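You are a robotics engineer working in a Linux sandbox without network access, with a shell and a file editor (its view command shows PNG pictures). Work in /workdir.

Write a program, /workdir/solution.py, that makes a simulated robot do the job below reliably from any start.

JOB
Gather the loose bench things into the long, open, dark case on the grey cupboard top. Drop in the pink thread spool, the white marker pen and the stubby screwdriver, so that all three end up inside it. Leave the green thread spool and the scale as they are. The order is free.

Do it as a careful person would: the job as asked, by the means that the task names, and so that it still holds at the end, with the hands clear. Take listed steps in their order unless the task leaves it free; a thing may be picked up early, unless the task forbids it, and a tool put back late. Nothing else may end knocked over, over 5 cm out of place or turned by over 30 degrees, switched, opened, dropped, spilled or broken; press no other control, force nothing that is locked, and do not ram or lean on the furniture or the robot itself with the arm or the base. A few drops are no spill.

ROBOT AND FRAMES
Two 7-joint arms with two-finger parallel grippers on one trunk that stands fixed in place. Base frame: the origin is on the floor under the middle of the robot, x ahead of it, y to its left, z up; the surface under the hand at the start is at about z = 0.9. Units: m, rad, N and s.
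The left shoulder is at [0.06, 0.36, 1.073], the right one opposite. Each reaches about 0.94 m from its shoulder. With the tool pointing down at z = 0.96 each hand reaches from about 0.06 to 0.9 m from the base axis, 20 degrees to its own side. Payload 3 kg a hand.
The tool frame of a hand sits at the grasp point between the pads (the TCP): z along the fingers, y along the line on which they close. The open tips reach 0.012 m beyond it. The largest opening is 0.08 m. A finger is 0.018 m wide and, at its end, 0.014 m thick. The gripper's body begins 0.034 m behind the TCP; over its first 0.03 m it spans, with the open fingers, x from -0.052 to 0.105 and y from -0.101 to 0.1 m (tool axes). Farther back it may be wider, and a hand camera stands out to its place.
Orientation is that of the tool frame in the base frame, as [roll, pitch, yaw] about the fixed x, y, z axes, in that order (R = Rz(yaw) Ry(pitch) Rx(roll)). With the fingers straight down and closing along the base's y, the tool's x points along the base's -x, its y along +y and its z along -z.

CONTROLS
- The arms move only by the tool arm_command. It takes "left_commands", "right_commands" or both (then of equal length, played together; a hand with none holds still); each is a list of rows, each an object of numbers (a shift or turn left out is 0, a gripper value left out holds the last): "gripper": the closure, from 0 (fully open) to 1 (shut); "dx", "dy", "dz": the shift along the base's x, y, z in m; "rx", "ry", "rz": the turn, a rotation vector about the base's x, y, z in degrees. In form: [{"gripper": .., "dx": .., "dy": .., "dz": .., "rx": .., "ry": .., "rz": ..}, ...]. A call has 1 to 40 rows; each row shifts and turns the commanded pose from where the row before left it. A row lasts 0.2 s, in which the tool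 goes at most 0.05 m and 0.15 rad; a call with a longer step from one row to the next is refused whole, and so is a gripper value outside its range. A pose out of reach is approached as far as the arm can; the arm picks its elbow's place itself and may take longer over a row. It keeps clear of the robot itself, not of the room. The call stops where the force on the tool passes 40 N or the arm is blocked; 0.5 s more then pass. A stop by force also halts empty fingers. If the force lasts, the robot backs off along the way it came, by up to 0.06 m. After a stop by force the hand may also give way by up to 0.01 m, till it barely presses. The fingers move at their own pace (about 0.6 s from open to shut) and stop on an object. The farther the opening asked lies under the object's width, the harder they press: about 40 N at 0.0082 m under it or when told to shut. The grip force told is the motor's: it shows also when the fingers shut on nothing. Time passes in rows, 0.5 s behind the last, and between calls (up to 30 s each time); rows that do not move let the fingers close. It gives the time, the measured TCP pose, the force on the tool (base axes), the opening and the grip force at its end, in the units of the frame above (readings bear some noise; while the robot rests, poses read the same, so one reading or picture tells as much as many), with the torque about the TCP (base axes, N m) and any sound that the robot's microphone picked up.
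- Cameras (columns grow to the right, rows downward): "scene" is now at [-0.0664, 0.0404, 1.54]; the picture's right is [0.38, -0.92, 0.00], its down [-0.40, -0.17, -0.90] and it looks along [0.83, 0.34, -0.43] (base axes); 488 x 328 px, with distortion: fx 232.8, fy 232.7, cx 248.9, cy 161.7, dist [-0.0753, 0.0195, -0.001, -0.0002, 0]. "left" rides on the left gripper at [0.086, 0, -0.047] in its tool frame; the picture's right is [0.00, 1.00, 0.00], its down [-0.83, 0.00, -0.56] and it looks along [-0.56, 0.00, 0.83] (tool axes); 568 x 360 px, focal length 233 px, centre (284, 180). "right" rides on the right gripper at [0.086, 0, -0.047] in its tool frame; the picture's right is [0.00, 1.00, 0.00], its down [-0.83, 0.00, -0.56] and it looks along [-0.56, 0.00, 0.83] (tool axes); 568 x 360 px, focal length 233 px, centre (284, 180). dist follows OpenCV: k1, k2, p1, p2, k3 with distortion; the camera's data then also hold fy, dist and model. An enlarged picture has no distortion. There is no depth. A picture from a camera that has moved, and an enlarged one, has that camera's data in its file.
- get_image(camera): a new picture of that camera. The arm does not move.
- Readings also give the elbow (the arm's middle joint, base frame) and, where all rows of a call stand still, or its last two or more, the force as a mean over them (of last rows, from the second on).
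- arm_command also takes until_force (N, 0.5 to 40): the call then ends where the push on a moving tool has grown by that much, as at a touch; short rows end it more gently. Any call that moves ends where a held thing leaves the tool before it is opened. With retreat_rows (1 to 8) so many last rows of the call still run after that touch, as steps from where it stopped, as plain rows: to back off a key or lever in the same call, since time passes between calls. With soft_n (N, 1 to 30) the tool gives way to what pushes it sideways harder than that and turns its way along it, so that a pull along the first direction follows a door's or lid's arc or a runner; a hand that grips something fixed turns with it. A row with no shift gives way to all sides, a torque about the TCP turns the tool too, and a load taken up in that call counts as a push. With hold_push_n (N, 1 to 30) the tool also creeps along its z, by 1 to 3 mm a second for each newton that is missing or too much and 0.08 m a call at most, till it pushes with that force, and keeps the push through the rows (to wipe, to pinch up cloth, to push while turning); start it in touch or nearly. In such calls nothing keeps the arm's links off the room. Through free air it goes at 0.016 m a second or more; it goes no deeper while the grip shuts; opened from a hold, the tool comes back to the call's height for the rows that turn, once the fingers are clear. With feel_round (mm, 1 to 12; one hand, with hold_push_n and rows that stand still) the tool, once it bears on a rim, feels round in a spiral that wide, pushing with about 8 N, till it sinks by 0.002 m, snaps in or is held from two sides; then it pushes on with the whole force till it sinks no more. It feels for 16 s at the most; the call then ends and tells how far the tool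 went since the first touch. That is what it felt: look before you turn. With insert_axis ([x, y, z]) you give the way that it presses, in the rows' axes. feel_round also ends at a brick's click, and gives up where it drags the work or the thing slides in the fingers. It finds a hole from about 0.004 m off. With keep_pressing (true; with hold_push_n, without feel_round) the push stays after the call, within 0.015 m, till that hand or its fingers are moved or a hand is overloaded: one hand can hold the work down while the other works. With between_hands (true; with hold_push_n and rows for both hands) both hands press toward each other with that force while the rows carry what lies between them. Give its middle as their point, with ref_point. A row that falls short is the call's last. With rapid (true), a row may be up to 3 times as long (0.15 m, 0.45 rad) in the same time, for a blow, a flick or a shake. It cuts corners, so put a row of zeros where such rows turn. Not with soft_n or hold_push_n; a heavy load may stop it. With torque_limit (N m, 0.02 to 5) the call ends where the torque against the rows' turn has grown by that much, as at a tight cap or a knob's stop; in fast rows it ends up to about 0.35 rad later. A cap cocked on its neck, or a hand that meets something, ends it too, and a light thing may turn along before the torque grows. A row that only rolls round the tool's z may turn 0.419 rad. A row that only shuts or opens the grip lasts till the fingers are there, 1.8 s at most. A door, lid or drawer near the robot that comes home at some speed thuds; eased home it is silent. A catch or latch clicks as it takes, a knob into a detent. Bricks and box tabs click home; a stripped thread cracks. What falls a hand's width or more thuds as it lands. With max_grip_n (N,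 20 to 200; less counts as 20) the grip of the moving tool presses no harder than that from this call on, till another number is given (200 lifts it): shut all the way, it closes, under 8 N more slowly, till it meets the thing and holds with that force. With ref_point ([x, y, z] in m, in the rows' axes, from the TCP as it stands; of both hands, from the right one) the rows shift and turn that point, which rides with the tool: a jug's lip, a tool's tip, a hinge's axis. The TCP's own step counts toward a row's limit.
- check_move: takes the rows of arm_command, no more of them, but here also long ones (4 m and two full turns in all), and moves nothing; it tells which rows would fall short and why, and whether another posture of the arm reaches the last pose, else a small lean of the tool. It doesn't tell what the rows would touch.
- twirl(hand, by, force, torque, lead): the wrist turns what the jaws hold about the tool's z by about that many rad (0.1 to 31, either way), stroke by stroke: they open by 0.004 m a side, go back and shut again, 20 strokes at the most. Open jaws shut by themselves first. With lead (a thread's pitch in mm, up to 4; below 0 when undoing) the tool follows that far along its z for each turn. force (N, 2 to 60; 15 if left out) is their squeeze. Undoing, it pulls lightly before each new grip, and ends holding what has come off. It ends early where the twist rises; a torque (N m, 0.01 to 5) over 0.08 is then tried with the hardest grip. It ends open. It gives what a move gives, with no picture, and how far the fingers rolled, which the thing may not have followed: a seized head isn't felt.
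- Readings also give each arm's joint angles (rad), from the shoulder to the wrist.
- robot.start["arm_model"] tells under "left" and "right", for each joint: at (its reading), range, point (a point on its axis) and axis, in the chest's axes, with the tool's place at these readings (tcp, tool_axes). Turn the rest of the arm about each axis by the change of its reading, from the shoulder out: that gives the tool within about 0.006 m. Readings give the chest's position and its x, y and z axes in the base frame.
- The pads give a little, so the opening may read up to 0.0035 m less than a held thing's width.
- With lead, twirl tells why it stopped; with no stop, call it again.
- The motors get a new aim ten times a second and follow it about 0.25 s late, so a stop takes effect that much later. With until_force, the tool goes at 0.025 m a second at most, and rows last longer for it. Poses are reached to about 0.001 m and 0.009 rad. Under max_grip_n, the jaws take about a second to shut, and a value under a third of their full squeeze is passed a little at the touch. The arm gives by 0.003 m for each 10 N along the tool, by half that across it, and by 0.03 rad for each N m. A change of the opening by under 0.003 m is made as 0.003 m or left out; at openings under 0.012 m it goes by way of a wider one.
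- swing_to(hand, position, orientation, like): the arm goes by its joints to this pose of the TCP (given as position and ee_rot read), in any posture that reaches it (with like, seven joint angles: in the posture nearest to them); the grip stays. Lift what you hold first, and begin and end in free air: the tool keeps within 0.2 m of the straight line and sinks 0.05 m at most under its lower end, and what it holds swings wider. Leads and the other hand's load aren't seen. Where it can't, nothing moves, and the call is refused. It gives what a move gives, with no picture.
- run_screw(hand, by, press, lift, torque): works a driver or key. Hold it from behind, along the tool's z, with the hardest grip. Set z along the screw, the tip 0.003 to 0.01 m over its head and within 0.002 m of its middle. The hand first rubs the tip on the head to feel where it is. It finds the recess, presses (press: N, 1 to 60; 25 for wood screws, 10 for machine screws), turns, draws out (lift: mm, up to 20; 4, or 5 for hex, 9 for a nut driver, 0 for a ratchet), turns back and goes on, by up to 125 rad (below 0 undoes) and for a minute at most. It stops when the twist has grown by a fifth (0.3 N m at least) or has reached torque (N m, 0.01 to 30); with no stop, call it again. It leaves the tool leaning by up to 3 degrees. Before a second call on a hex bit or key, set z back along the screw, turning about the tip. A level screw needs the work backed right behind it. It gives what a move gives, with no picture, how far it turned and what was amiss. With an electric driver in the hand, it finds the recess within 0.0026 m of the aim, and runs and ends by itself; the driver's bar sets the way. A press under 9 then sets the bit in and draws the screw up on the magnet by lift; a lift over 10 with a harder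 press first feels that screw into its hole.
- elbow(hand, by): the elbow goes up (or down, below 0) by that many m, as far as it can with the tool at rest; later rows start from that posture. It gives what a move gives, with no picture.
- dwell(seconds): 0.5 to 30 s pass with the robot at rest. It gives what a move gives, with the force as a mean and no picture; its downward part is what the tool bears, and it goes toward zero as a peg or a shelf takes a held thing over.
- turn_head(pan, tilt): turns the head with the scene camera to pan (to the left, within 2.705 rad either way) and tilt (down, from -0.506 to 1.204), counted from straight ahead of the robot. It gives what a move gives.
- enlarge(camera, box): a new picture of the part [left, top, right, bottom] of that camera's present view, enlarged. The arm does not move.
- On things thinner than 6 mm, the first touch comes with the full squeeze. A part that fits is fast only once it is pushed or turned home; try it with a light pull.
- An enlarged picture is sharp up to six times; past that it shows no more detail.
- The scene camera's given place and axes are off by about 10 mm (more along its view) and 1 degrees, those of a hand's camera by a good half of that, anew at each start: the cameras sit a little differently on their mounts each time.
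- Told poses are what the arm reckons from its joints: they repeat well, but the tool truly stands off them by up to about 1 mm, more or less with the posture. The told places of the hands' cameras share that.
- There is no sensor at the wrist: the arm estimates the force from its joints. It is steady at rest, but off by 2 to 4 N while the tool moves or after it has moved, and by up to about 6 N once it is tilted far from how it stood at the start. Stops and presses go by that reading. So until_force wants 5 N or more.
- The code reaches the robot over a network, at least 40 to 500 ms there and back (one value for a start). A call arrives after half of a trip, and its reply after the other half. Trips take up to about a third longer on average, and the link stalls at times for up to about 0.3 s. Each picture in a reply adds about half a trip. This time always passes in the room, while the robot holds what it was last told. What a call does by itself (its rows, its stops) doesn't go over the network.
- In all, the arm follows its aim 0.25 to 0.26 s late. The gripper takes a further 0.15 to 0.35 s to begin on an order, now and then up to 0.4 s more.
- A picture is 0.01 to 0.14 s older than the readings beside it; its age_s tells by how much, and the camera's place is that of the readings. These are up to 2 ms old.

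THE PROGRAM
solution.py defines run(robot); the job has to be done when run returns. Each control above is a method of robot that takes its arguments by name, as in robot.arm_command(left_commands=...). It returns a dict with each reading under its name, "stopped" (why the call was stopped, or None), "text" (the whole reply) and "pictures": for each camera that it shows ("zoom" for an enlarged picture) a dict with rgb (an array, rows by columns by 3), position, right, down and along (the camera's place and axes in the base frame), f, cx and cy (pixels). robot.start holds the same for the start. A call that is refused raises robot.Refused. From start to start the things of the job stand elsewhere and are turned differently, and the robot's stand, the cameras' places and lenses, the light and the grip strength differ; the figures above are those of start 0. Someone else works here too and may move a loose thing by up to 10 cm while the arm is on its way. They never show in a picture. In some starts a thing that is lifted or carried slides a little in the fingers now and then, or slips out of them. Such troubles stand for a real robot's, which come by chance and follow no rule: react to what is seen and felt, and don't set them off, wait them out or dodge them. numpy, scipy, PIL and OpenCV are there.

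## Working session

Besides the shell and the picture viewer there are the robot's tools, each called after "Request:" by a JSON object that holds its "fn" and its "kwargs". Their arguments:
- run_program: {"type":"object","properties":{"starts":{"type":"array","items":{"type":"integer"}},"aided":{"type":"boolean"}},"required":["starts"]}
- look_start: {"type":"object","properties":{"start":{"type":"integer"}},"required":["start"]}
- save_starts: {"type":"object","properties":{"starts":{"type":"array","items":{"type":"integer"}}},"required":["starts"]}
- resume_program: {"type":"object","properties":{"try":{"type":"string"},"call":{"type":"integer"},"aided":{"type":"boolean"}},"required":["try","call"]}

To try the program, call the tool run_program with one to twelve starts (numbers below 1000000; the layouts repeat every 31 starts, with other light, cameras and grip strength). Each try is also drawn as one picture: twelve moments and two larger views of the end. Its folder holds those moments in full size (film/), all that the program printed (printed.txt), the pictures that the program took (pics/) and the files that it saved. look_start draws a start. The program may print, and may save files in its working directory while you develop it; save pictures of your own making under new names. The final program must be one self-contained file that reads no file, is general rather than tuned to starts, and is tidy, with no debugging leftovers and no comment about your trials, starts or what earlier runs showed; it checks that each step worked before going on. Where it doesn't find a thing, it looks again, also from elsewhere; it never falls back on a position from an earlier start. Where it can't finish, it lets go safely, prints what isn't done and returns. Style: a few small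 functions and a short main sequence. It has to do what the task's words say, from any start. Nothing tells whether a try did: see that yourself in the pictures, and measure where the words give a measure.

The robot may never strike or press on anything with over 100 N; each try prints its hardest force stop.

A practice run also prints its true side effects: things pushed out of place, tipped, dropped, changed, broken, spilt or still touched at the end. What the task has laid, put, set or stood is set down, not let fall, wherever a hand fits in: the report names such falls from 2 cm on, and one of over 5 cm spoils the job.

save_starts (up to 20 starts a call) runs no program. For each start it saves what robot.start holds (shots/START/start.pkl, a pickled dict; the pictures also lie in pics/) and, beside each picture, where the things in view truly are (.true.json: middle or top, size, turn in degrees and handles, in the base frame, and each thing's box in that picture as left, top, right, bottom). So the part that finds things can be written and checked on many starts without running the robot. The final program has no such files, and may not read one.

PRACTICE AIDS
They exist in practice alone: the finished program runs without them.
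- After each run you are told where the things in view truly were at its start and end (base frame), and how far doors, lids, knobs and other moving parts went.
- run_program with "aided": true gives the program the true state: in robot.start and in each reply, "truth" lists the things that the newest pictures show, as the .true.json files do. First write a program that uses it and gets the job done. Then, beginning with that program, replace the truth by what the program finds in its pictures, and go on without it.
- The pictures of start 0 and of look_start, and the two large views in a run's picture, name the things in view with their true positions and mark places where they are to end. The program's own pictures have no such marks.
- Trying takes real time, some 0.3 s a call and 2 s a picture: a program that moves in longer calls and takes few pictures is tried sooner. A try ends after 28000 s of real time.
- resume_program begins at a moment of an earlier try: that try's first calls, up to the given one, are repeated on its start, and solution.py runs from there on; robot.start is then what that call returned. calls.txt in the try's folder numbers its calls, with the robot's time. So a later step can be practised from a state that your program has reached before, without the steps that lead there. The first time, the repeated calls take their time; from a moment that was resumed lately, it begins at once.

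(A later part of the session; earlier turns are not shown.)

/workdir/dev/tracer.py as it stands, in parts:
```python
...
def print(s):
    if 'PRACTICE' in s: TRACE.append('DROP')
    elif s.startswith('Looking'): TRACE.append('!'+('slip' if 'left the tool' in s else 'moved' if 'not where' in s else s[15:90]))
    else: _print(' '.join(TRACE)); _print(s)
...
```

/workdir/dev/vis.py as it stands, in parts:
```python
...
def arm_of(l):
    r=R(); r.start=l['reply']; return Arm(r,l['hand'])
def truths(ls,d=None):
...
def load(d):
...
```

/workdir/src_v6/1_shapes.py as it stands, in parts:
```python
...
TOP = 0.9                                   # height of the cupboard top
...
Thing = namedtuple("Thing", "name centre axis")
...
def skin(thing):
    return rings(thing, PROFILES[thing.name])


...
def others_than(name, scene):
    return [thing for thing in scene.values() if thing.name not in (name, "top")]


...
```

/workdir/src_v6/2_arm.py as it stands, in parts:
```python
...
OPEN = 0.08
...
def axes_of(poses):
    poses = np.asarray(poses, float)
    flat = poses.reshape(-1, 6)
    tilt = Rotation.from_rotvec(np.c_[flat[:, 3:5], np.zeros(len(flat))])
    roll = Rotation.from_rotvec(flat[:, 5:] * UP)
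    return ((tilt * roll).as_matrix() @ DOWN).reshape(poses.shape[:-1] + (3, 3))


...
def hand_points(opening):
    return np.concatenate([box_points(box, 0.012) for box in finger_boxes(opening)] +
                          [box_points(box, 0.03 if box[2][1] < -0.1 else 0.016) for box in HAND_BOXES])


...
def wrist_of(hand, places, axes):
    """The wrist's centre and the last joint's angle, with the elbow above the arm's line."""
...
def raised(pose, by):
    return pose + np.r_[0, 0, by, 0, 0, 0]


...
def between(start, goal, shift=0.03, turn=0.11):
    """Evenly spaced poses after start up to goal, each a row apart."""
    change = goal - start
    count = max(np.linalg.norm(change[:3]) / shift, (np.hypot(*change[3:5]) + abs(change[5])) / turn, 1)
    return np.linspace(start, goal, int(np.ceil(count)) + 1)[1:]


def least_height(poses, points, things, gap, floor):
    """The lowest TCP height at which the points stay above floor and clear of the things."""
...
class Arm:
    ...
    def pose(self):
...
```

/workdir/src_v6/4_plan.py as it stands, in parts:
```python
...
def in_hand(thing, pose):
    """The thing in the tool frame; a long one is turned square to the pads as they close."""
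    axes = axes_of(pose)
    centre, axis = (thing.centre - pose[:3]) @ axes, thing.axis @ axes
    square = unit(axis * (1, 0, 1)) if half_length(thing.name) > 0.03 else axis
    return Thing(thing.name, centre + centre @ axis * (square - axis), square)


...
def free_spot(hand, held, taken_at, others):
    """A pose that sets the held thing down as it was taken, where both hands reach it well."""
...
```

View /workdir/dev/a.png

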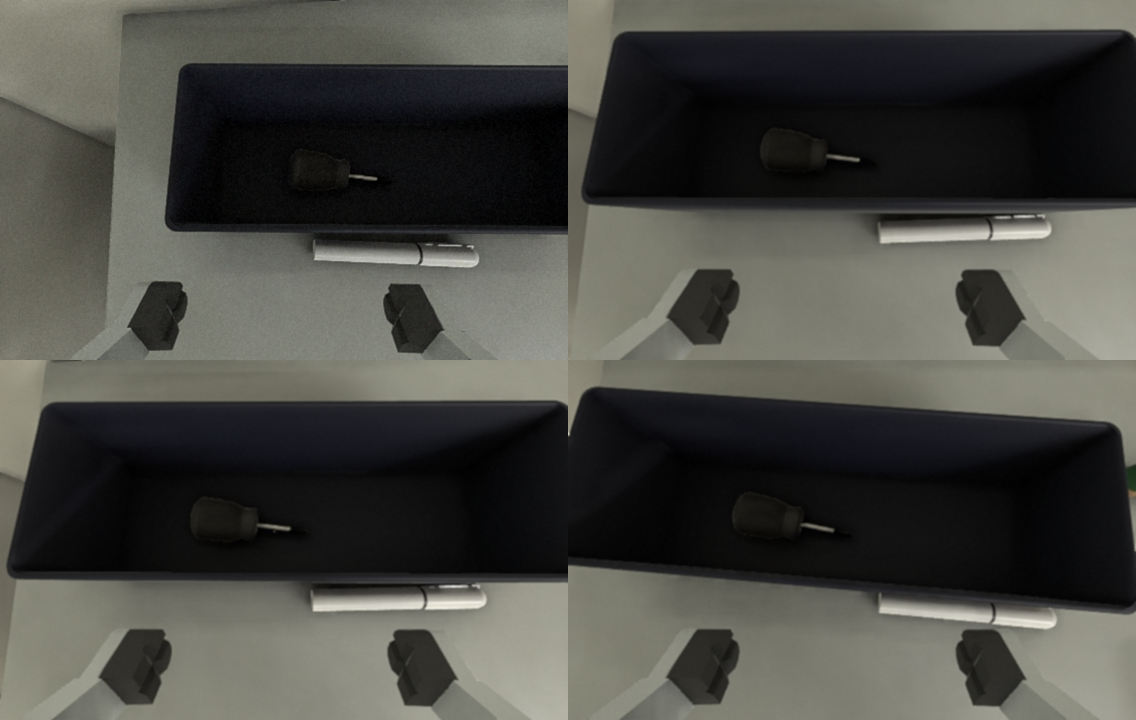

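```bash
cd /workdir/dev; python3 - <<'E'
from vis import *
d='/workdir/runs/029_start45'; L=pickle.load(open(d+'/log.pkl','rb')); ims=[]
for i in range(89,97):
    l=L[i]; T=truths([l]); a=arm_of(l); print(i,l['by'],l['reply']['time'],l['hand'],a.pose[:3]*100,np.degrees(a.pose[3:]),{n:t.centre[:2]*100 for n,t in T.items() if n in('case','marker pen')})
t0=L[90]['reply']['time']
print([l.strip() for l in open(d+'/calls.txt') if l[0].isdigit() and t0<float(l.split()[1])<t0+45], os.listdir(d+'/film'))
l=L[92]; a=arm_of(l); S={n:Thing(*t) for n,t in l['scene'].items()}; held=in_hand(S['marker pen'],a.pose); others=others_than('marker pen',S)
print(list(S)); spot=free_spot('right',held,a.pose,others); print(spot*100)
goal=raised(spot,0.03); line=np.vstack([a.pose,between(a.pose,goal,0.02,0.1)]); need=least_height(line,np.vstack([hand_points(OPEN),skin(held)]),others,0.025,TOP+0.025)
for p,n in list(zip(line,need))[::4]: print(p[:3]*100,np.degrees(p[5]).round(),round(n,3),np.round(wrist_of('right',p[:3],axes_of(p))[1],2))
E
```

```text
89 survey 1498.0 right [ 86.6 -25.8 114.9] [  3.6 -28.5 187.2] {'case': array([90. ,  5.9]), 'marker pen': array([ 82.4, -11.6])}
90 approach 1520.5 right [ 81.8 -15.1 102.4] [ 6.2 -0.2 86.9] {'case': array([90. ,  5.9]), 'marker pen': array([ 82.4, -11.6])}
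91 pick_up 1525.6 right [ 81.7 -15.3  96.4] [ 0.   0.1 86.8] {'case': array([90. ,  5.9]), 'marker pen': array([ 82.4, -11.6])}
92 pick_up 1528.8 right [ 81.6 -15.2  91.3] [-0.1 -0.4 86.8] {'case': array([90. ,  5.9]), 'marker pen': array([ 82.4, -11.6])}
93 drop_in 1534.6 right [ 88.   -3.3 107.1] [ -2.5 -41.6  90.2] {'case': array([96.8,  7.5]), 'marker pen': array([90.6, -0.6])}
94 drop_in 1541.0 right [ 82.6   2.1 114.6] [ 13.1 -25.6 206.4] {'case': array([96.8,  7.5]), 'marker pen': array([82. ,  1.9])}
95 survey 1481.0 left [ 48.  34. 136.] [ -3.5 -11.  -17.1] {'case': array([96.8,  7.5]), 'marker pen': array([68.2,  8.5])}
96 survey 1558.3 right [ 48. -34. 136.] [  3.4 -11.2  17.2] {'case': array([96.8,  7.5]), 'marker pen': array([68.2,  8.5])}
['361 1520.7 s get_image', '362 1523.2 s arm_command', '363 1524.5 s arm_command', '364 1525.6 s arm_command', '365 1525.9 s get_image', '366 1528.8 s arm_command', '367 1529.0 s get_image', '368 1530.8 s arm_command', '369 1534.6 s arm_command', '370 1534.8 s get_image', '371 1541.0 s arm_command', '372 1541.2 s get_image', '373 1548.2 s arm_command', '374 1550.1 s arm_command', '375 1551.4 s arm_command', '376 1553.6 s arm_command', '377 1556.3 s swing_to', '378 1558.3 s arm_command', '379 1558.5 s get_image', '380 1559.0 s get_image'] ['02_100s.png', '03_189s.png', '01_51s.png', '10_1847s.png', '06_669s.png', '11_2104s.png', '00_0s.png', '09_1559s.png', '08_1332s.png', '04_332s.png', '07_940s.png', '05_471s.png']
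['top', 'case', 'scale', 'green spool', 'marker pen']
[ 68.    4.8  91.3  -0.2  -0.6 151.5]
[ 81.6 -15.2  91.3] 87.0 1.024 -1.24
[77.4 -9.  92.3] 87.0 1.023 -1.15
[73.2 -2.9 93.2] 87.0 0.976 -1.06
[69.   3.3 94.1] 87.0 0.939 -0.96
```

```bash
cd /workdir; ls; wc -l src/*.py; cat dev/build.sh; ls dev
```

```text
__pycache__
dev
pics
runs
shots
sol_final1.py
solution.py
src
src_v1
src_v2
src_v3
src_v4
src_v5
src_v6
start0
  116 src/1_shapes.py
  222 src/2_arm.py
  330 src/3_eyes.py
  300 src/4_plan.py
  182 src/5_main.py
 1150 total
cd /workdir; cat src/1_shapes.py src/2_arm.py src/3_eyes.py src/4_plan.py src/5_main.py $1 | grep -v '#DEV' | python3 -c "
import sys,re; s=sys.stdin.read(); s=re.sub(r'\n*(# -{20,})',r'\n\n\n\1',s); print(re.sub(r'\n{4,}','\n\n\n',s).replace('Rotation\n\n\n#','Rotation\n\n#').rstrip())" > solution.py; python3 -c "import solution"; wc -l solution.py
a.png
a0.png
a1.png
b.png
both.sh
build.sh
c0.png
c1.png
cal0.pkl
cal1.pkl
cases.py
common.py
crops.py
dbg.py
draw.py
dropper.py
ed.py
exp1.py
exp2.py
exp3.py
homes.py
lastpeek.py
logger.py
logsheet.py
nearwall.py
pads.py
plantest.py
s0.png
s1.png
sheet.py
stage.py
story.py
stress.py
stress1.png
stress2.png
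t_cal.py
t_case.py
t_close.py
t_cont.py
t_cont2.py
t_in.py
t_land.py
t_marg.py
t_pen.py
t_place.py
t_rel.py
t_slide.py
t_survey.py
t_top.py
t_white.py
t_white2.py
t_white3.py
top0.png
top1.png
tracer.py
truth_eyes.py
views.py
vis.py
wall.py
why.py
```

```bash
cd /workdir; cat src/1_shapes.py src/2_arm.py
```

```text
"""Gather the pink spool, the marker pen and the stubby screwdriver into the open case.

In each round the hand cameras survey the top, by fitting the things' outlines, and look into
the case.  Then one thing is fetched: its grasp and its release are chosen together, so that
the hand stays in reach and clear of everything else.  A step that fails ends the round.
"""
from collections import namedtuple
from contextlib import suppress
from functools import lru_cache
from itertools import product

import cv2
import numpy as np
from scipy.optimize import minimize
from scipy.spatial.transform import Rotation

# ---------------------------------------------------------------- shapes

TOP = 0.9                                   # height of the cupboard top
UP = np.array([0.0, 0.0, 1.0])
WANTED = ("marker pen", "screwdriver", "pink spool")
NAMES = ("case", "scale", "green spool", "pink spool", "screwdriver", "marker pen")
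BOXES = {"top": (0.63, 0.82, 0.0), "case": (0.31, 0.105, 0.086), "scale": (0.17, 0.22, 0.018)}
WALL = 0.004                                # thickness of the case's walls
RIM = TOP + BOXES["case"][2]
# Round things: (place along the axis, radius).
PROFILES = {
    "marker pen": ((-0.0675, 0.009), (0.0675, 0.009)),
    "screwdriver": ((-0.0475, 0.008), (-0.042, 0.017), (-0.022, 0.0175), (-0.007, 0.014),
                    (0.005, 0.014), (0.006, 0.003), (0.0475, 0.003)),
    "pink spool": ((-0.0215, 0.014), (0.0215, 0.014)),
    "green spool": ((-0.0215, 0.014), (0.0215, 0.014)),
}
# Where along its axis a thing may be taken, the best place first.
HOLDS = {"marker pen": (0.0, -0.018, 0.018, -0.035, 0.035, -0.05, 0.05), "screwdriver": (-0.026,),
         "pink spool": (0.003, 0.013)}
CIRCLE = np.array([(np.cos(a), np.sin(a)) for a in np.radians(np.arange(0, 360, 30))])

Thing = namedtuple("Thing", "name centre axis")


def unit(v):
    return v / np.maximum(np.linalg.norm(v, axis=-1, keepdims=True), 1e-9)


def radius(name):
    return max(r for _, r in PROFILES[name])


def half_length(name):
    return BOXES[name][0] / 2 if name in BOXES else PROFILES[name][-1][0]


def standing(thing):
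    return abs(thing.axis[2]) > 0.7


def turned(vector, angle):
    """The vector turned about the vertical."""
    c, s = np.cos(angle), np.sin(angle)
    return np.array([c * vector[0] - s * vector[1], s * vector[0] + c * vector[1], *vector[2:]])


def box_frame(box):
    """Columns: along the box, across it, up."""
    return np.array([box.axis, turned(box.axis, np.pi / 2), UP]).T


def rings(thing, profile):
    """Points round the thing's axis, one ring for each entry of the profile."""
    x, y, z = thing.axis
    across = unit(np.array([0, z, -y] if standing(thing) else [y, -x, 0]))
    ring = CIRCLE @ [across, np.array([(0, -z, y), (z, 0, -x), (-y, x, 0)]) @ across]
    return np.concatenate([thing.centre + s * thing.axis + r * ring for s, r in profile])


def skin(thing):
    return rings(thing, PROFILES[thing.name])


def plan_distance(thing, points):
    """Distance of points from the thing's outline as seen from above, below 0 within it."""
    dx, dy = points[..., 0] - thing.centre[0], points[..., 1] - thing.centre[1]
    if standing(thing):
        return np.hypot(dx, dy) - radius(thing.name)
    along = dx * thing.axis[0] + dy * thing.axis[1]
    across = np.abs(dy * thing.axis[0] - dx * thing.axis[1])
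    if thing.name in BOXES:
        length, width, _ = BOXES[thing.name]
        return np.maximum(np.abs(along) - length / 2, across - width / 2)
    places, radii = zip(*PROFILES[thing.name])
    return np.maximum(np.abs(along) - places[-1], across - np.interp(along, places, radii))


def displacement(thing, other):
    """How far the ends of a thing lie from those of the other, whichever way round."""
    swing = half_length(thing.name) * np.linalg.norm(np.cross(thing.axis, other.axis))
    return np.linalg.norm(thing.centre - other.centre) + swing


def others_than(name, scene):
    return [thing for thing in scene.values() if thing.name not in (name, "top")]


def top_of(thing):
    if thing.name in BOXES:
        return TOP + BOXES[thing.name][2]
    return thing.centre[2] + (half_length(thing.name) if standing(thing) else radius(thing.name))


def clearance(points, things):
    """Least distance of each set of points from the things."""
    gaps = [np.maximum(plan_distance(t, points), points[..., 2] - top_of(t)).min(-1) for t in things]
    return np.min(gaps, axis=0)


# ---------------------------------------------------------------- the arms

SIDE = {"left": 1, "right": -1}
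DOWN = np.diag([-1.0, 1.0, -1.0])           # the tool's axes with the fingers straight down
OPEN = 0.08
STRETCH = 0.712                             # shoulder to wrist, with the elbow nearly straight
ROLL_RANGE = (-3.4, 1.85)                   # of the last joint, short of its stops
UPRIGHT = [0.05, -0.4, 0.0, 1.75, 0.0, 1.5, -0.3]   # joint angles of the home posture
CAMERA = np.array([0.086, 0.0, -0.047])     # the hand camera's place and view in the tool frame
SIGHT = np.array([-0.56, 0.0, 0.83])
ROOM = np.array([[0.25, -0.48], [1.07, 0.48]])   # the hands keep within this, off walls and shelf
HAND_BOXES = (((-0.026, 0.026), (-0.102, 0.102), (-0.11, -0.034)),     # body
              ((-0.052, -0.026), (-0.018, 0.018), (-0.08, -0.04)),     # box on its back
              ((0.026, 0.108), (-0.015, 0.015), (-0.095, -0.038)),     # camera
              ((-0.06, 0.06), (-0.09, 0.09), (-0.16, -0.11)))          # wrist

# A pose is six numbers: the TCP, the tilt (a level rotation vector) and the roll before the tilt.


def axes_of(poses):
    poses = np.asarray(poses, float)
    flat = poses.reshape(-1, 6)
    tilt = Rotation.from_rotvec(np.c_[flat[:, 3:5], np.zeros(len(flat))])
    roll = Rotation.from_rotvec(flat[:, 5:] * UP)
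    return ((tilt * roll).as_matrix() @ DOWN).reshape(poses.shape[:-1] + (3, 3))


def lean(angle, azimuth):
    """The tilt that leans the fingers by this angle toward this azimuth."""
    return angle * np.array([np.sin(azimuth), -np.cos(azimuth)])


def placed(points, poses):
    """Points of the tool frame in the base frame, for each pose."""
    return points @ np.swapaxes(axes_of(poses), -1, -2) + np.asarray(poses)[..., None, :3]


def finger_boxes(opening):
    gap = opening / 2
    return [((-half, half), sorted((side * (gap + inner), side * (gap + outer))), span)
            for side in (1, -1)
            for half, inner, outer, span in ((0.009, 0.0, 0.014, (-0.012, 0.012)),
                                             (0.0105, 0.008, 0.026, (-0.034, -0.012)))]


def box_points(box, step):
    grid = np.stack(np.meshgrid(*[np.linspace(a, b, int((b - a) / step) + 2) for a, b in box]), -1)
    outer = np.ones(grid.shape[:3], bool)
    outer[1:-1, 1:-1, 1:-1] = False
    return grid[outer]


@lru_cache(None)
def hand_points(opening):
    return np.concatenate([box_points(box, 0.012) for box in finger_boxes(opening)] +
                          [box_points(box, 0.03 if box[2][1] < -0.1 else 0.016) for box in HAND_BOXES])


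def shoulder(hand):
    return np.array([0.06, 0.36 * SIDE[hand], 1.073])


def bearing(hand, places):
    offset = places[..., :2] - shoulder(hand)[:2]
    return np.arctan2(offset[..., 1], offset[..., 0])


def wrist_of(hand, places, axes):
    """The wrist's centre and the last joint's angle, with the elbow above the arm's line."""
    along = axes[..., 2]
    forearm = unit(places - 0.207 * along - shoulder(hand)) - 0.2 * UP
    out = unit(forearm - (forearm * along).sum(-1, keepdims=True) * along)
    roll = SIDE[hand] * np.arctan2(-(out * axes[..., 1]).sum(-1), -(out * axes[..., 0]).sum(-1))
    middle = np.mean(ROLL_RANGE)
    return places - 0.207 * along - 0.088 * out, (roll - middle + np.pi) % (2 * np.pi) - np.pi + middle


def strain(hand, places, axes, rise):
    """How awkward poses are for the arm, also when raised by rise; infinite where out of reach."""
    wrist, roll = wrist_of(hand, places, axes)
    stretch = np.maximum(*[np.linalg.norm(wrist + lift * UP - shoulder(hand), axis=-1) for lift in (0, rise)])
    possible = (stretch < STRETCH) & (roll > ROLL_RANGE[0]) & (roll < ROLL_RANGE[1]) & (wrist[..., 2] > TOP + 0.1)
    cost = short(STRETCH - stretch, 0.02, 0.02) + short(wrist[..., 2], TOP + 0.12, 0.015) + 0.05 * np.abs(roll)
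    return np.where(possible, cost, np.inf)


def short(value, wanted, scale):
    """A cost that grows as the value falls short of what is wanted."""
    return (np.maximum(wanted - value, 0) / scale) ** 2


def unwound(hand, pose):
    """The pose with its roll counted the way round that the last joint allows."""
    roll = bearing(hand, pose) + SIDE[hand] * wrist_of(hand, pose[:3], axes_of(pose))[1]
    return np.r_[pose[:5], pose[5] + 2 * np.pi * np.round((roll - pose[5]) / (2 * np.pi))]


def raised(pose, by):
    return pose + np.r_[0, 0, by, 0, 0, 0]


def drawn_in(hand, pose):
    """The pose, drawn toward the shoulder as far as the arm's reach demands."""
    pose = pose.copy()
    offset = wrist_of(hand, pose[:3], axes_of(pose))[0] - shoulder(hand)
    excess = np.hypot(*offset[:2]) - np.sqrt(STRETCH ** 2 - offset[2] ** 2)
    pose[:2] -= max(excess, 0) * unit(offset[:2])
    return pose


def home(hand, tilt=0.2):
    """The pose of rest, whose camera overlooks the whole top."""
    heading = -0.3 * SIDE[hand]
    return np.array([0.48, 0.34 * SIDE[hand], 1.36, *lean(tilt, heading), heading])


def overlook(hand, place):
    """A pose whose camera looks straight down on the place."""
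    heading = bearing(hand, place)
    pose = np.r_[0, 0, 0, lean(0.5, heading), heading + np.pi]
    pose[:3] = np.r_[place[:2], TOP + 0.33] - axes_of(pose) @ CAMERA
    return unwound(hand, pose)


def between(start, goal, shift=0.03, turn=0.11):
    """Evenly spaced poses after start up to goal, each a row apart."""
    change = goal - start
    count = max(np.linalg.norm(change[:3]) / shift, (np.hypot(*change[3:5]) + abs(change[5])) / turn, 1)
    return np.linspace(start, goal, int(np.ceil(count)) + 1)[1:]


def least_height(poses, points, things, gap, floor):
    """The lowest TCP height at which the points stay above floor and clear of the things."""
    spots = placed(points, poses)
    need = np.full(spots.shape[:-1], floor)
    for thing in things:
        need = np.where(plan_distance(thing, spots) < gap, np.maximum(need, top_of(thing) + gap), need)
    return poses[:, 2] + (need - spots[..., 2]).max(-1)


class Blocked(Exception):
    """A move did not get where it was to go."""


class Arm:
    """One arm: its latest readings and its moves."""

    def __init__(self, robot, hand):
        self.robot, self.hand, self.reply, self.mount = robot, hand, robot.start, None

    @property
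    def width(self):
        return self.reply[f"{self.hand}_width"]

    @property
    def pose(self):
        place = np.array(self.reply[f"{self.hand}_position"])
        axes = Rotation.from_euler("xyz", self.reply[f"{self.hand}_ee_rot"]).as_matrix()
        normal = np.cross(-UP, axes[:, 2])
        tilt = unit(normal) * np.arctan2(np.linalg.norm(normal), -axes[2, 2])
        level = Rotation.from_rotvec(-tilt).as_matrix() @ axes @ DOWN
        roll = np.arctan2(level[1, 0], level[0, 0])
        near = bearing(self.hand, place) + SIDE[self.hand] * self.reply[f"{self.hand}_joint angles"][6]
        return np.r_[place, tilt[:2], near + (roll - near + np.pi) % (2 * np.pi) - np.pi]

    def picture(self):
        return self.robot.get_image(camera=self.hand)["pictures"][self.hand]

    def command(self, rows, **options):
        self.reply = self.robot.arm_command(**{f"{self.hand}_commands": rows}, **options)
        return self.reply["stopped"]

    def grip(self, opening):
        self.command([{"gripper": float(np.clip(1 - opening / OPEN, 0, 1))}])

    def follow(self, *stations, **options):
        """Go straight from station to station; tells why the arm stopped on the way, if it did."""
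        poses = [self.pose]
        for station in stations:
            poses.extend(between(poses[-1], station))
        axes = axes_of(poses)
        turns = Rotation.from_matrix(axes[1:] @ np.swapaxes(axes[:-1], 1, 2)).as_rotvec(degrees=True)
        steps = np.c_[np.diff(poses, axis=0)[:, :3], turns]
        rows = [dict(zip(("dx", "dy", "dz", "rx", "ry", "rz"), step)) for step in steps.tolist()]
        for first in range(0, len(rows), 40):
            if self.command(rows[first:first + 40], **options):
                return self.reply["stopped"]
        return None

    def go(self, *stations):
        """Follow the stations and make sure of arriving at the last."""
        for attempt in (stations, stations[-1:], stations[-1:]):
            stopped = self.follow(*attempt)
            error = np.abs(self.pose - stations[-1])
            if stopped or (error[:3].max() < 0.002 and error[3:].max() < 0.02):
                break
        if stopped or error[:3].max() > 0.008 or error[3:].max() > 0.06:
            raise Blocked(f"the {self.hand} arm fell short: {stopped or 'out of reach'}")

    def travel(self, goal, things=(), load=np.zeros((0, 3)), floor=RIM + 0.025):
        """Rise, cross above the floor level and the things, and end at the goal or over it."""
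        line = np.vstack([self.pose, between(self.pose, goal, 0.02, 0.1)])
        need = least_height(line, np.vstack([hand_points(OPEN), load]), things, 0.025, floor)
        apart = np.abs(np.arange(len(line))[:, None] - np.arange(len(line)))
        line[:, 2] = np.maximum(line[:, 2], (need - 0.015 * apart).max(1))
        self.go(*[drawn_in(self.hand, pose) for pose in (*between(self.pose, line[0]), *line[1:])])

    def withdraw(self):
        """Rise, swing home with the elbow upright, and open the fingers."""
        rest = home(self.hand)
        if np.abs(self.pose - rest).max() > 0.02:
            self.travel(self.pose, floor=RIM + 0.1)
            orientation = Rotation.from_matrix(axes_of(rest)).as_euler("xyz").tolist()
            with suppress(self.robot.Refused):
                self.reply = self.robot.swing_to(hand=self.hand, position=rest[:3].tolist(),
                                                 orientation=orientation, like=UPRIGHT)
            if np.abs(self.pose - rest).max() > 0.02:
                self.travel(rest)
        if self.width < OPEN - 0.002:
            self.grip(OPEN)
```

```bash
cd /workdir; cat src/3_eyes.py
```

```text
# ---------------------------------------------------------------- seeing

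# A picture is laid out flat on the top, cell by cell.  Each of its inks tells from 0 to 1 how
# much a cell has of one look (dark, white, ...), and is NaN where the cell is hidden.
View = namedtuple("View", "eye colours inks")
Match = namedtuple("Match", "strength likeness share")
CELL = 0.002
CORNER = np.array([0.40, -0.62])
GROUND = np.dstack([*(CELL * np.mgrid[:400, :540] + CORNER[:, None, None]), np.full((400, 540), TOP)])
WORKTOP = (np.abs(GROUND[..., 0] - 0.8) < 0.32) & (np.abs(GROUND[..., 1] + 0.02) < 0.42)
PAD_MIDDLE, PAD_SPAN = np.array([0.0, 0.0438, 0.0906]), 0.092     # the open fingers' dark pads, in camera axes
THREAD, FLANGE = ((-0.0165, 0.0127), (0.0165, 0.0127)), ((0.0175, 0.014), (0.0215, 0.014))
SHAFT, TIP = ((0.006, 0.003), (0.034, 0.003)), ((0.034, 0.003), (0.0475, 0.0025))
HANDLE = PROFILES["screwdriver"][:5]
# For each thing: the ink that gives it away, the ink it is drawn in, and its parts as (ink, profile, rise).
LOOKS = {"case": ("dark", "dark", ()), "scale": ("dark", "dark", ()),
         "screwdriver": ("dark spot", "dark spot", ((0.05, SHAFT, 0), (1.6, TIP, 0), (1, HANDLE, 0))),
         "marker pen": ("white", "white", ((1, ((-0.0665, 0.007), (0.0665, 0.007)), 0.0025),)),
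         "pink spool": ("pink", "pink or white", ((1, THREAD, 0), (0.6, FLANGE, 0))),
         "green spool": ("green", "green or wood", ((1, THREAD, 0), (1, FLANGE, 0)))}


def opened(image, size):
    """The image without bright details narrower than size."""
    return cv2.morphologyEx(image, cv2.MORPH_OPEN, np.ones((size, size)))


def closed(image, size):
    """The image without dark details narrower than size."""
    return cv2.morphologyEx(image, cv2.MORPH_CLOSE, np.ones((size, size)))


def pad_centre(rgb, left):
    """The middle of the dark pad in the lower part of the picture that starts at this column."""
    window = cv2.GaussianBlur(rgb[222:, left:left + 160].astype("f4"), (0, 0), 0.8)
    light = window.mean(2)
    tint = window / np.median(rgb[270:350, 230:338], axis=(0, 1))
    light[np.abs(tint[..., 2] - tint[..., 0]) > 0.45 * tint.mean(2) + 0.03] = 255      # the pad has no colour
    dark = light < 1.7 * cv2.blur(light, (25, 25))[12:-12, 12:-12].min()
    _, _, stats, centres = cv2.connectedComponentsWithStats(opened(dark.astype("u1"), 7))
    sized = np.nonzero((stats[:, 4] > 1200) & (stats[:, 4] < 4200))[0]
    return centres[sized[0]] + (left + 0.5, 222.5) if len(sized) == 1 else np.full(2, np.nan)


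def mount_error(picture):
    """How the camera is shifted and turned on its mount, from where it sees the open fingers; None if unclear."""
    pads = np.array([pad_centre(picture["rgb"], left) for left in (70, 338)])
    rays = (pads - (picture["cx"], picture["cy"])) / picture["f"]
    span = rays[1] - rays[0]
    roll = -np.arctan2(span[1], span[0])
    shift = PAD_MIDDLE - turned(np.r_[rays.mean(0), 1], roll) * PAD_SPAN / np.linalg.norm(span)
    return (shift, roll) if np.linalg.norm(shift) < 0.03 and abs(roll) < 0.035 else None


def paint(canvas, points, value):
    """Fill the hull of the points, given as column and row."""
    hull = cv2.convexHull(np.round(np.clip(points, -2e4, 2e4) * 16).astype("i4"))
    cv2.fillConvexPoly(canvas, hull, value, shift=4)


def flatten(picture, eye, axes, screens):
    """The picture's colours on the top's cells, relative to the top's grey; NaN where screened or out of view."""
    def pixels(points):
        local = (points - eye) @ axes
        return picture["f"] * local[..., :2] / np.maximum(local[..., 2:], 0.004) + (picture["cx"], picture["cy"]) - 0.5

    screened = np.zeros(picture["rgb"].shape[:2], "u1")
    for points in screens:
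        paint(screened, pixels(points), 1)
    rgb = cv2.GaussianBlur(picture["rgb"].astype("f4"), (0, 0), 0.7)
    rgb[cv2.dilate(screened, np.ones((19, 19))) > 0] = np.nan
    colours = cv2.remap(rgb, pixels(GROUND).astype("f4"), None, cv2.INTER_LINEAR, borderValue=(np.nan,) * 3)
    colours[((GROUND - eye) @ axes[:, 2] < 0.01) | (np.linalg.norm(GROUND - eye, axis=2) > 5 * (eye[2] - TOP))] = np.nan
    sample = np.vstack([colours[WORKTOP & np.isfinite(colours[..., 0])], np.median(picture["rgb"], axis=(0, 1))])
    return colours / np.median(sample[sample.mean(1) >= 0.55 * np.percentile(sample.mean(1), 85)], axis=0)


def ramp(values, low, high):
    return np.clip((values - low) / (high - low), 0, 1).astype("f4")


def inks_of(colours):
    """How much each cell has of each look."""
    light = colours.mean(2)
    around = cv2.medianBlur(np.clip(80 * np.where(light > 0.55, light, 1), 0, 255).astype("u1"), 41) / 80
    red, green, blue = np.moveaxis(colours / (light[..., None] + 0.1), 2, 0)
    pink = ramp(np.minimum(red - green, 2 * (blue - green) + 0.2), 0.08, 0.4)
    blob, speck = (light / closed(np.fmin(light + 0.01, 1.1), size) for size in (41, 7))
    disc = cv2.getStructuringElement(cv2.MORPH_ELLIPSE, (19, 19))
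    ridge = light / np.maximum(cv2.morphologyEx(np.fmin(light, 3), cv2.MORPH_OPEN, disc), 0.55)
    return {"dark": ramp(light / np.clip(around, 0.8, 1.2), 0.62, 0.35),
            "dark spot": 0.6 * ramp(blob, 0.75, 0.35) + 0.4 * ramp(speck, 0.93, 0.75),
            "white": (ramp(light / around, 0.85, 1.3) + ramp(ridge, 1.05, 1.45)) / 2 * (1 - pink),
            "pink": pink, "pink or white": np.maximum(pink, 0.6 * ramp(light / around, 1.0, 1.3)),
            "green": ramp(green - np.maximum(red, blue), 0.05, 0.25), "green or wood": ramp(green - blue, 0.05, 0.3)}


def view_of(picture, mount, screens):
    shift, roll = mount or (np.zeros(3), 0.0)
    axes = np.stack([picture["right"], picture["down"], picture["along"]], axis=1)
    eye = picture["position"] + axes @ shift
    colours = flatten(picture, eye, axes @ Rotation.from_rotvec(roll * UP).as_matrix(), screens)
    return View(eye, colours, inks_of(colours))


def look(arm, *load):
    """A view from the hand's camera, without the fingers and their load."""
    screens = [np.array(list(product(*box))) for box in finger_boxes(arm.width)] + list(load)
    return view_of(arm.picture(), arm.mount, [placed(points, arm.pose) for points in screens])


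def shadow(view, points):
    """The cells (column, row) in front of which the view shows these points."""
    stretch = (view.eye[2] - TOP) / np.maximum(view.eye[2] - points[..., 2:], 0.004)
    return ((view.eye[:2] + (points[..., :2] - view.eye[:2]) * stretch - CORNER) / CELL)[..., ::-1]


def corners(box, low=-0.5):
    """The corners of the box, or of its part from the level low (-0.5 to 0.5) upward."""
    shares = np.array(list(product((-0.5, 0.5), (-0.5, 0.5), (low, 0.5))))
    return box.centre + (shares * BOXES[box.name]) @ box_frame(box).T


def outlines(view, thing):
    """The thing's convex parts, each as its ink and its cells; the later ones hide the earlier."""
    if thing.name in BOXES:
        return [(1, shadow(view, corners(thing)))]
    if "spool" in thing.name and (view.eye - thing.centre) @ thing.axis < 0:
        thing = thing._replace(axis=-thing.axis)
    return [(value, shadow(view, rings(thing, profile) + rise * UP)) for value, profile, rise in LOOKS[thing.name][2]]


def match(view, thing):
    """Draw the thing and compare: how strongly and how purely the view shows it, and the share in sight."""
    parts, size = outlines(view, thing), GROUND.shape[1::-1]
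    cells = np.vstack([points for _, points in parts])
    low = np.clip(cells.min(0) - 9, 0, np.subtract(size, 1)).astype(int)
    high = np.clip(cells.max(0) + 10, 1, size).astype(int)
    ink = view.inks[LOOKS[thing.name][1]][low[1]:high[1], low[0]:high[0]]
    drawing = np.zeros(ink.shape, "f4")
    for value, points in parts:
        paint(drawing, points - low, value)
    near = (cv2.dilate(drawing, np.ones((15, 15))) > 0) & np.isfinite(ink)
    if thing.name in BOXES and view.eye[2] < TOP + 0.29:        # from near by, only its edges count
        near &= cv2.erode(drawing, np.ones((13, 13))) == 0
    if near.sum() < 30:
        return Match(0.0, 0.0, 0.0)
    drawn = cv2.GaussianBlur(drawing, (0, 0), 0.5 + 1.5 * np.linalg.norm(view.eye - thing.centre))[near]
    share = drawn.sum() / (drawing.sum() + 1)
    drawn, ink = drawn - drawn.mean(), ink[near] - ink[near].mean()
    strength = drawn @ ink / np.sqrt(drawn @ drawn + 1)
    return Match(strength, strength / np.sqrt(ink @ ink + 0.008 * ink.size), share)


def fit(views, thing, stiffness=0.0):
    """The pose nearby that the views show most strongly; stiffness holds it back where they show little."""
    half = half_length(thing.name)

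    def moved(move):
        return Thing(thing.name, thing.centre + (*move[:2], 0), turned(thing.axis, move[2] / half))

    def cost(move):
        return stiffness * move @ move - sum(match(view, moved(move)).strength for view in views)

    options = {"initial_simplex": (0.003 + 0.08 * half) * np.eye(4, 3, -1), "xatol": 4e-4, "fatol": np.inf}
    return moved(minimize(cost, np.zeros(3), method="Nelder-Mead", options=options).x)


def postures(name, place):
    """The ways in which a thing may rest at this place, each in all its directions."""
    axes = [turned([1.0, 0, 0], np.pi * turn / 12) for turn in range(12)]
    if name in BOXES:
        return [[Thing(name, np.r_[place, TOP + BOXES[name][2] / 2], axis) for axis in axes]]
    middle = np.r_[place, TOP + radius(name)]
    if name == "screwdriver":
        return [[Thing(name, middle - HOLDS[name][0] * axis, axis) for axis in unit(sign * np.array(axes) - dip * UP)]
                for sign in (1, -1) for dip in (0, 0.22)]
    lying = [Thing(name, middle, axis) for axis in axes]
    upright = [Thing(name, np.r_[place, TOP + half_length(name)], UP)]
    return {"marker pen": [lying], "pink spool": [lying, upright], "green spool": [upright]}[name]


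def strokes(length):
    """Filters that take the mean along a line of this length, one for each direction."""
    offsets = CELL * (np.mgrid[:71, :71] - 35)
    for angle in np.radians(np.arange(0, 180, 10)):
        along, across = np.abs(turned(offsets, angle))
        line = (along < length / 2) * np.maximum(1 - across / CELL, 0)
        yield line / line.sum()


def hints(view, name, area):
    """The places within the area where a spot of the thing's shape and ink stands out most."""
    height, width = (BOXES[name][2] / 2, 0.12) if name in BOXES else (radius(name), 2 * radius(name))
    ink = cv2.remap(view.inks[LOOKS[name][0]], shadow(view, GROUND + height * UP).astype("f4"), None, cv2.INTER_NEAREST)
    ink = np.nan_to_num(ink, nan=0.15 if name == "marker pen" else 0.0)
    spots = cv2.GaussianBlur(ink, (0, 0), 0.3 * width / CELL) - cv2.blur(ink, (int(4 * width / CELL),) * 2)
    if name == "marker pen":
        spots = np.max([cv2.filter2D(spots, -1, line) for line in strokes(2 * half_length(name))], axis=0)
    spots, places = spots * area, []
    while len(places) < (3 if name in BOXES else 6) and spots.max() > 0.03:
        peak = np.unravel_index(spots.argmax(), spots.shape)
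        _, labels = cv2.connectedComponents((spots > (0.9 if name == "marker pen" else 0.6) * spots[peak]).astype("u1"))
        blob = labels == labels[peak]
        blob[blob] = np.linalg.norm(GROUND[blob] - GROUND[peak], axis=1) < 2 * half_length(name)
        places.append(GROUND[blob].mean(0)[:2])
        spots[cv2.dilate(blob.astype("u1"), np.ones((int(max(width, half_length(name)) / CELL),) * 2)) > 0] = 0
    return places


def score(view, thing):
    """The thing's likeness; less where much of it is hidden, or where a supposed pen runs on like an edge."""
    own = match(view, thing)
    beyond = [match(view, thing._replace(centre=thing.centre + ends * half_length(thing.name) * thing.axis)).likeness
              for ends in (-2, 2) if thing.name == "marker pen"]
    return own.likeness * min(own.share / 0.8, 1) ** 0.5 - 0.5 * max([0] + beyond)


def candidates(view, name, area):
    """The few poses within the area in which the view looks most like the thing."""
    def likeness(thing):
        return match(view, thing).likeness

    guesses = [[max(things, key=likeness) for things in postures(name, place)] for place in hints(view, name, area)]
    guesses.sort(key=lambda things: -max(score(view, thing) for thing in things))
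    return [thing for things in guesses[:2] for thing in things]


def search(views, name, area, least, known=()):
    """The pose on which the views agree best, a known one favoured; None if its score stays under least."""
    def support(own, thing):
        shares = np.array([match(view, thing).share for view in views])
        scores = [score(view, fit([view], thing, 2e3)) if share > 0.1 else 0 for view, share in zip(views, shares)]
        return (own + shares @ scores / (shares.sum() + 0.1)) / 2 + sum(0.025 * thing.axis @ old.axis for old in known)

    fits = [(view, fit([view], guess)) for view in views for guess in (*candidates(view, name, area), *known)]
    best = sorted(((score(view, thing), thing) for view, thing in fits), key=lambda each: -each[0])[:5]
    ranked = sorted(((support(*each), each[1]) for each in best), key=lambda each: -each[0])
    INFO[name]=ranked #DEV
    return fit(views, ranked[0][1]) if ranked and ranked[0][0] > least else None
INFO={} #DEV


def find_top(views):
    """The cupboard top: the rectangle of its size along whose sides all the views show edges."""
    shades = [np.log(cv2.GaussianBlur(view.colours, (0, 0), 1.5) + 0.1) for view in views]
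    middle = []
    for axis, size in enumerate(BOXES["top"][:2]):
        steps = np.nan_to_num([np.abs(np.gradient(shade, axis=axis)).max(2) for shade in shades]).clip(0, 0.012)
        edges, apart = steps.min(0).mean(1 - axis), round(size / CELL)
        middle.append(CORNER[axis] + CELL * (edges[:-apart] + edges[apart:]).argmax() + size / 2)
    return Thing("top", np.r_[middle, TOP], np.array([1.0, 0, 0]))


def within(view, top):
    """The view without the room beyond the top's edges; the case, being tall, still shows there."""
    beyond = plan_distance(top, GROUND) > 0
    inks = {name: np.where(beyond & (name != "dark"), np.nan, ink) for name, ink in view.inks.items()}
    return view._replace(inks=inks)


def without(view, thing):
    """The view with what the thing covers hidden; light things still show before the case's lower half."""
    inks = {}
    for name, ink in view.inks.items():
        cover = np.zeros(ink.shape, "u1")
        upper_half = thing.name == "case" and "dark" not in name
        for _, points in [(1, shadow(view, corners(thing, 0)))] if upper_half else outlines(view, thing):
            paint(cover, points, 1)
        inks[name] = np.where(cv2.dilate(cover, np.ones((7, 7))), np.nan, ink)
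    return view._replace(inks=inks)


def find_things(views, packed=()):
    """The things that the views show on the top, outside the case; those thought packed only if plain to see."""
    scene = {"top": find_top(views[:2])}
    views, area = [within(view, scene["top"]) for view in views], plan_distance(scene["top"], GROUND) < 0.01
    for name in NAMES:
        if thing := search(views, name, area, 0.72 if name in packed else 0.58):
            scene[name] = thing
            views = [without(view, fit([view], thing, 2e3)) for view in views]
            area = area & (plan_distance(thing, GROUND) > 0)
    return scene


def contents(view, case):
    """The wanted things that a view from above shows in the case, whose own inside is dark and bluish."""
    mouth = np.zeros(GROUND.shape[:2], "u1")
    paint(mouth, shadow(view, corners(fit([view], case), 0.5)), 1)
    inside = (cv2.erode(mouth, np.ones((9, 9))) > 0) & (plan_distance(case, GROUND) < 0.025)
    red, green, blue = np.moveaxis(np.nan_to_num(cv2.GaussianBlur(view.colours, (0, 0), 1.0)), 2, 0) * inside
    light = opened((red > np.maximum(0.32, 0.88 * blue)).astype("u1"), 4)
    pink = red > np.maximum(0.15, 1.25 * green)
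    flange = cv2.distanceTransform(closed(light, 5), cv2.DIST_L2, 5)
    handle = ramp((red + green) / 2 / (blue + 0.02), 0.8, 0.95) * (cv2.dilate(light | pink, np.ones((5, 5))) == 0)
    INFO['contents']=((light & ~pink).sum() * CELL ** 2*1e4,pink.sum() * CELL ** 2*1e4,flange.max() * CELL*1e3,cv2.blur(handle, (11, 11)).max()*100) #DEV
    signs = {"marker pen": (light & ~pink).sum() * CELL ** 2 > 15e-4,
             "pink spool": pink.sum() * CELL ** 2 > 1.5e-4 or flange.max() * CELL > 0.0135,
             "screwdriver": cv2.blur(handle, (11, 11)).max() > 0.7}
    return {name for name in WANTED if signs[name]}


def refresh(view, scene, name):
    """Correct the scene from a close view of the named thing; False if that is not seen about where it was."""
    view = within(view, scene["top"])
    for known in [scene[other] for other in NAMES if other in scene]:
        if known.name == name:
            thing = search([view], name, plan_distance(known, GROUND) < 0.025, 0.45, [known])
            if not thing:
                return False
        else:
            thing = fit([view], known, 5e3)
            INFO[known.name]=match(view,thing) #DEV
            if known.name == "case" or match(view, thing).likeness < 0.7 or displacement(thing, known) > 0.04:
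                thing = known
        scene[known.name] = thing
        view = without(view, thing)
    return True


def in_place(view, thing, scene):
    """Whether a close view agrees with the thing's pose, and with none along its axis clearly better."""
    for other in others_than(thing.name, scene):
        view = without(view, other)
    now = fit([view], thing, 1e4)
    own, *slid = [match(view, now._replace(centre=now.centre + shift * now.axis * (1, 1, 0)))
                  for shift in (0, -0.05, -0.025, 0.025, 0.05)]
    INFO['in_place']=own.likeness,max(slid).strength/(own.strength+1e-6),displacement(now,thing) #DEV
    least, lead, slack = (0.4, 1.2, 0.022) if thing.name == "case" else (0.27, 1.08, 0.012)
    return own.likeness > least and max(slid).strength < lead * own.strength and displacement(now, thing) < slack
```

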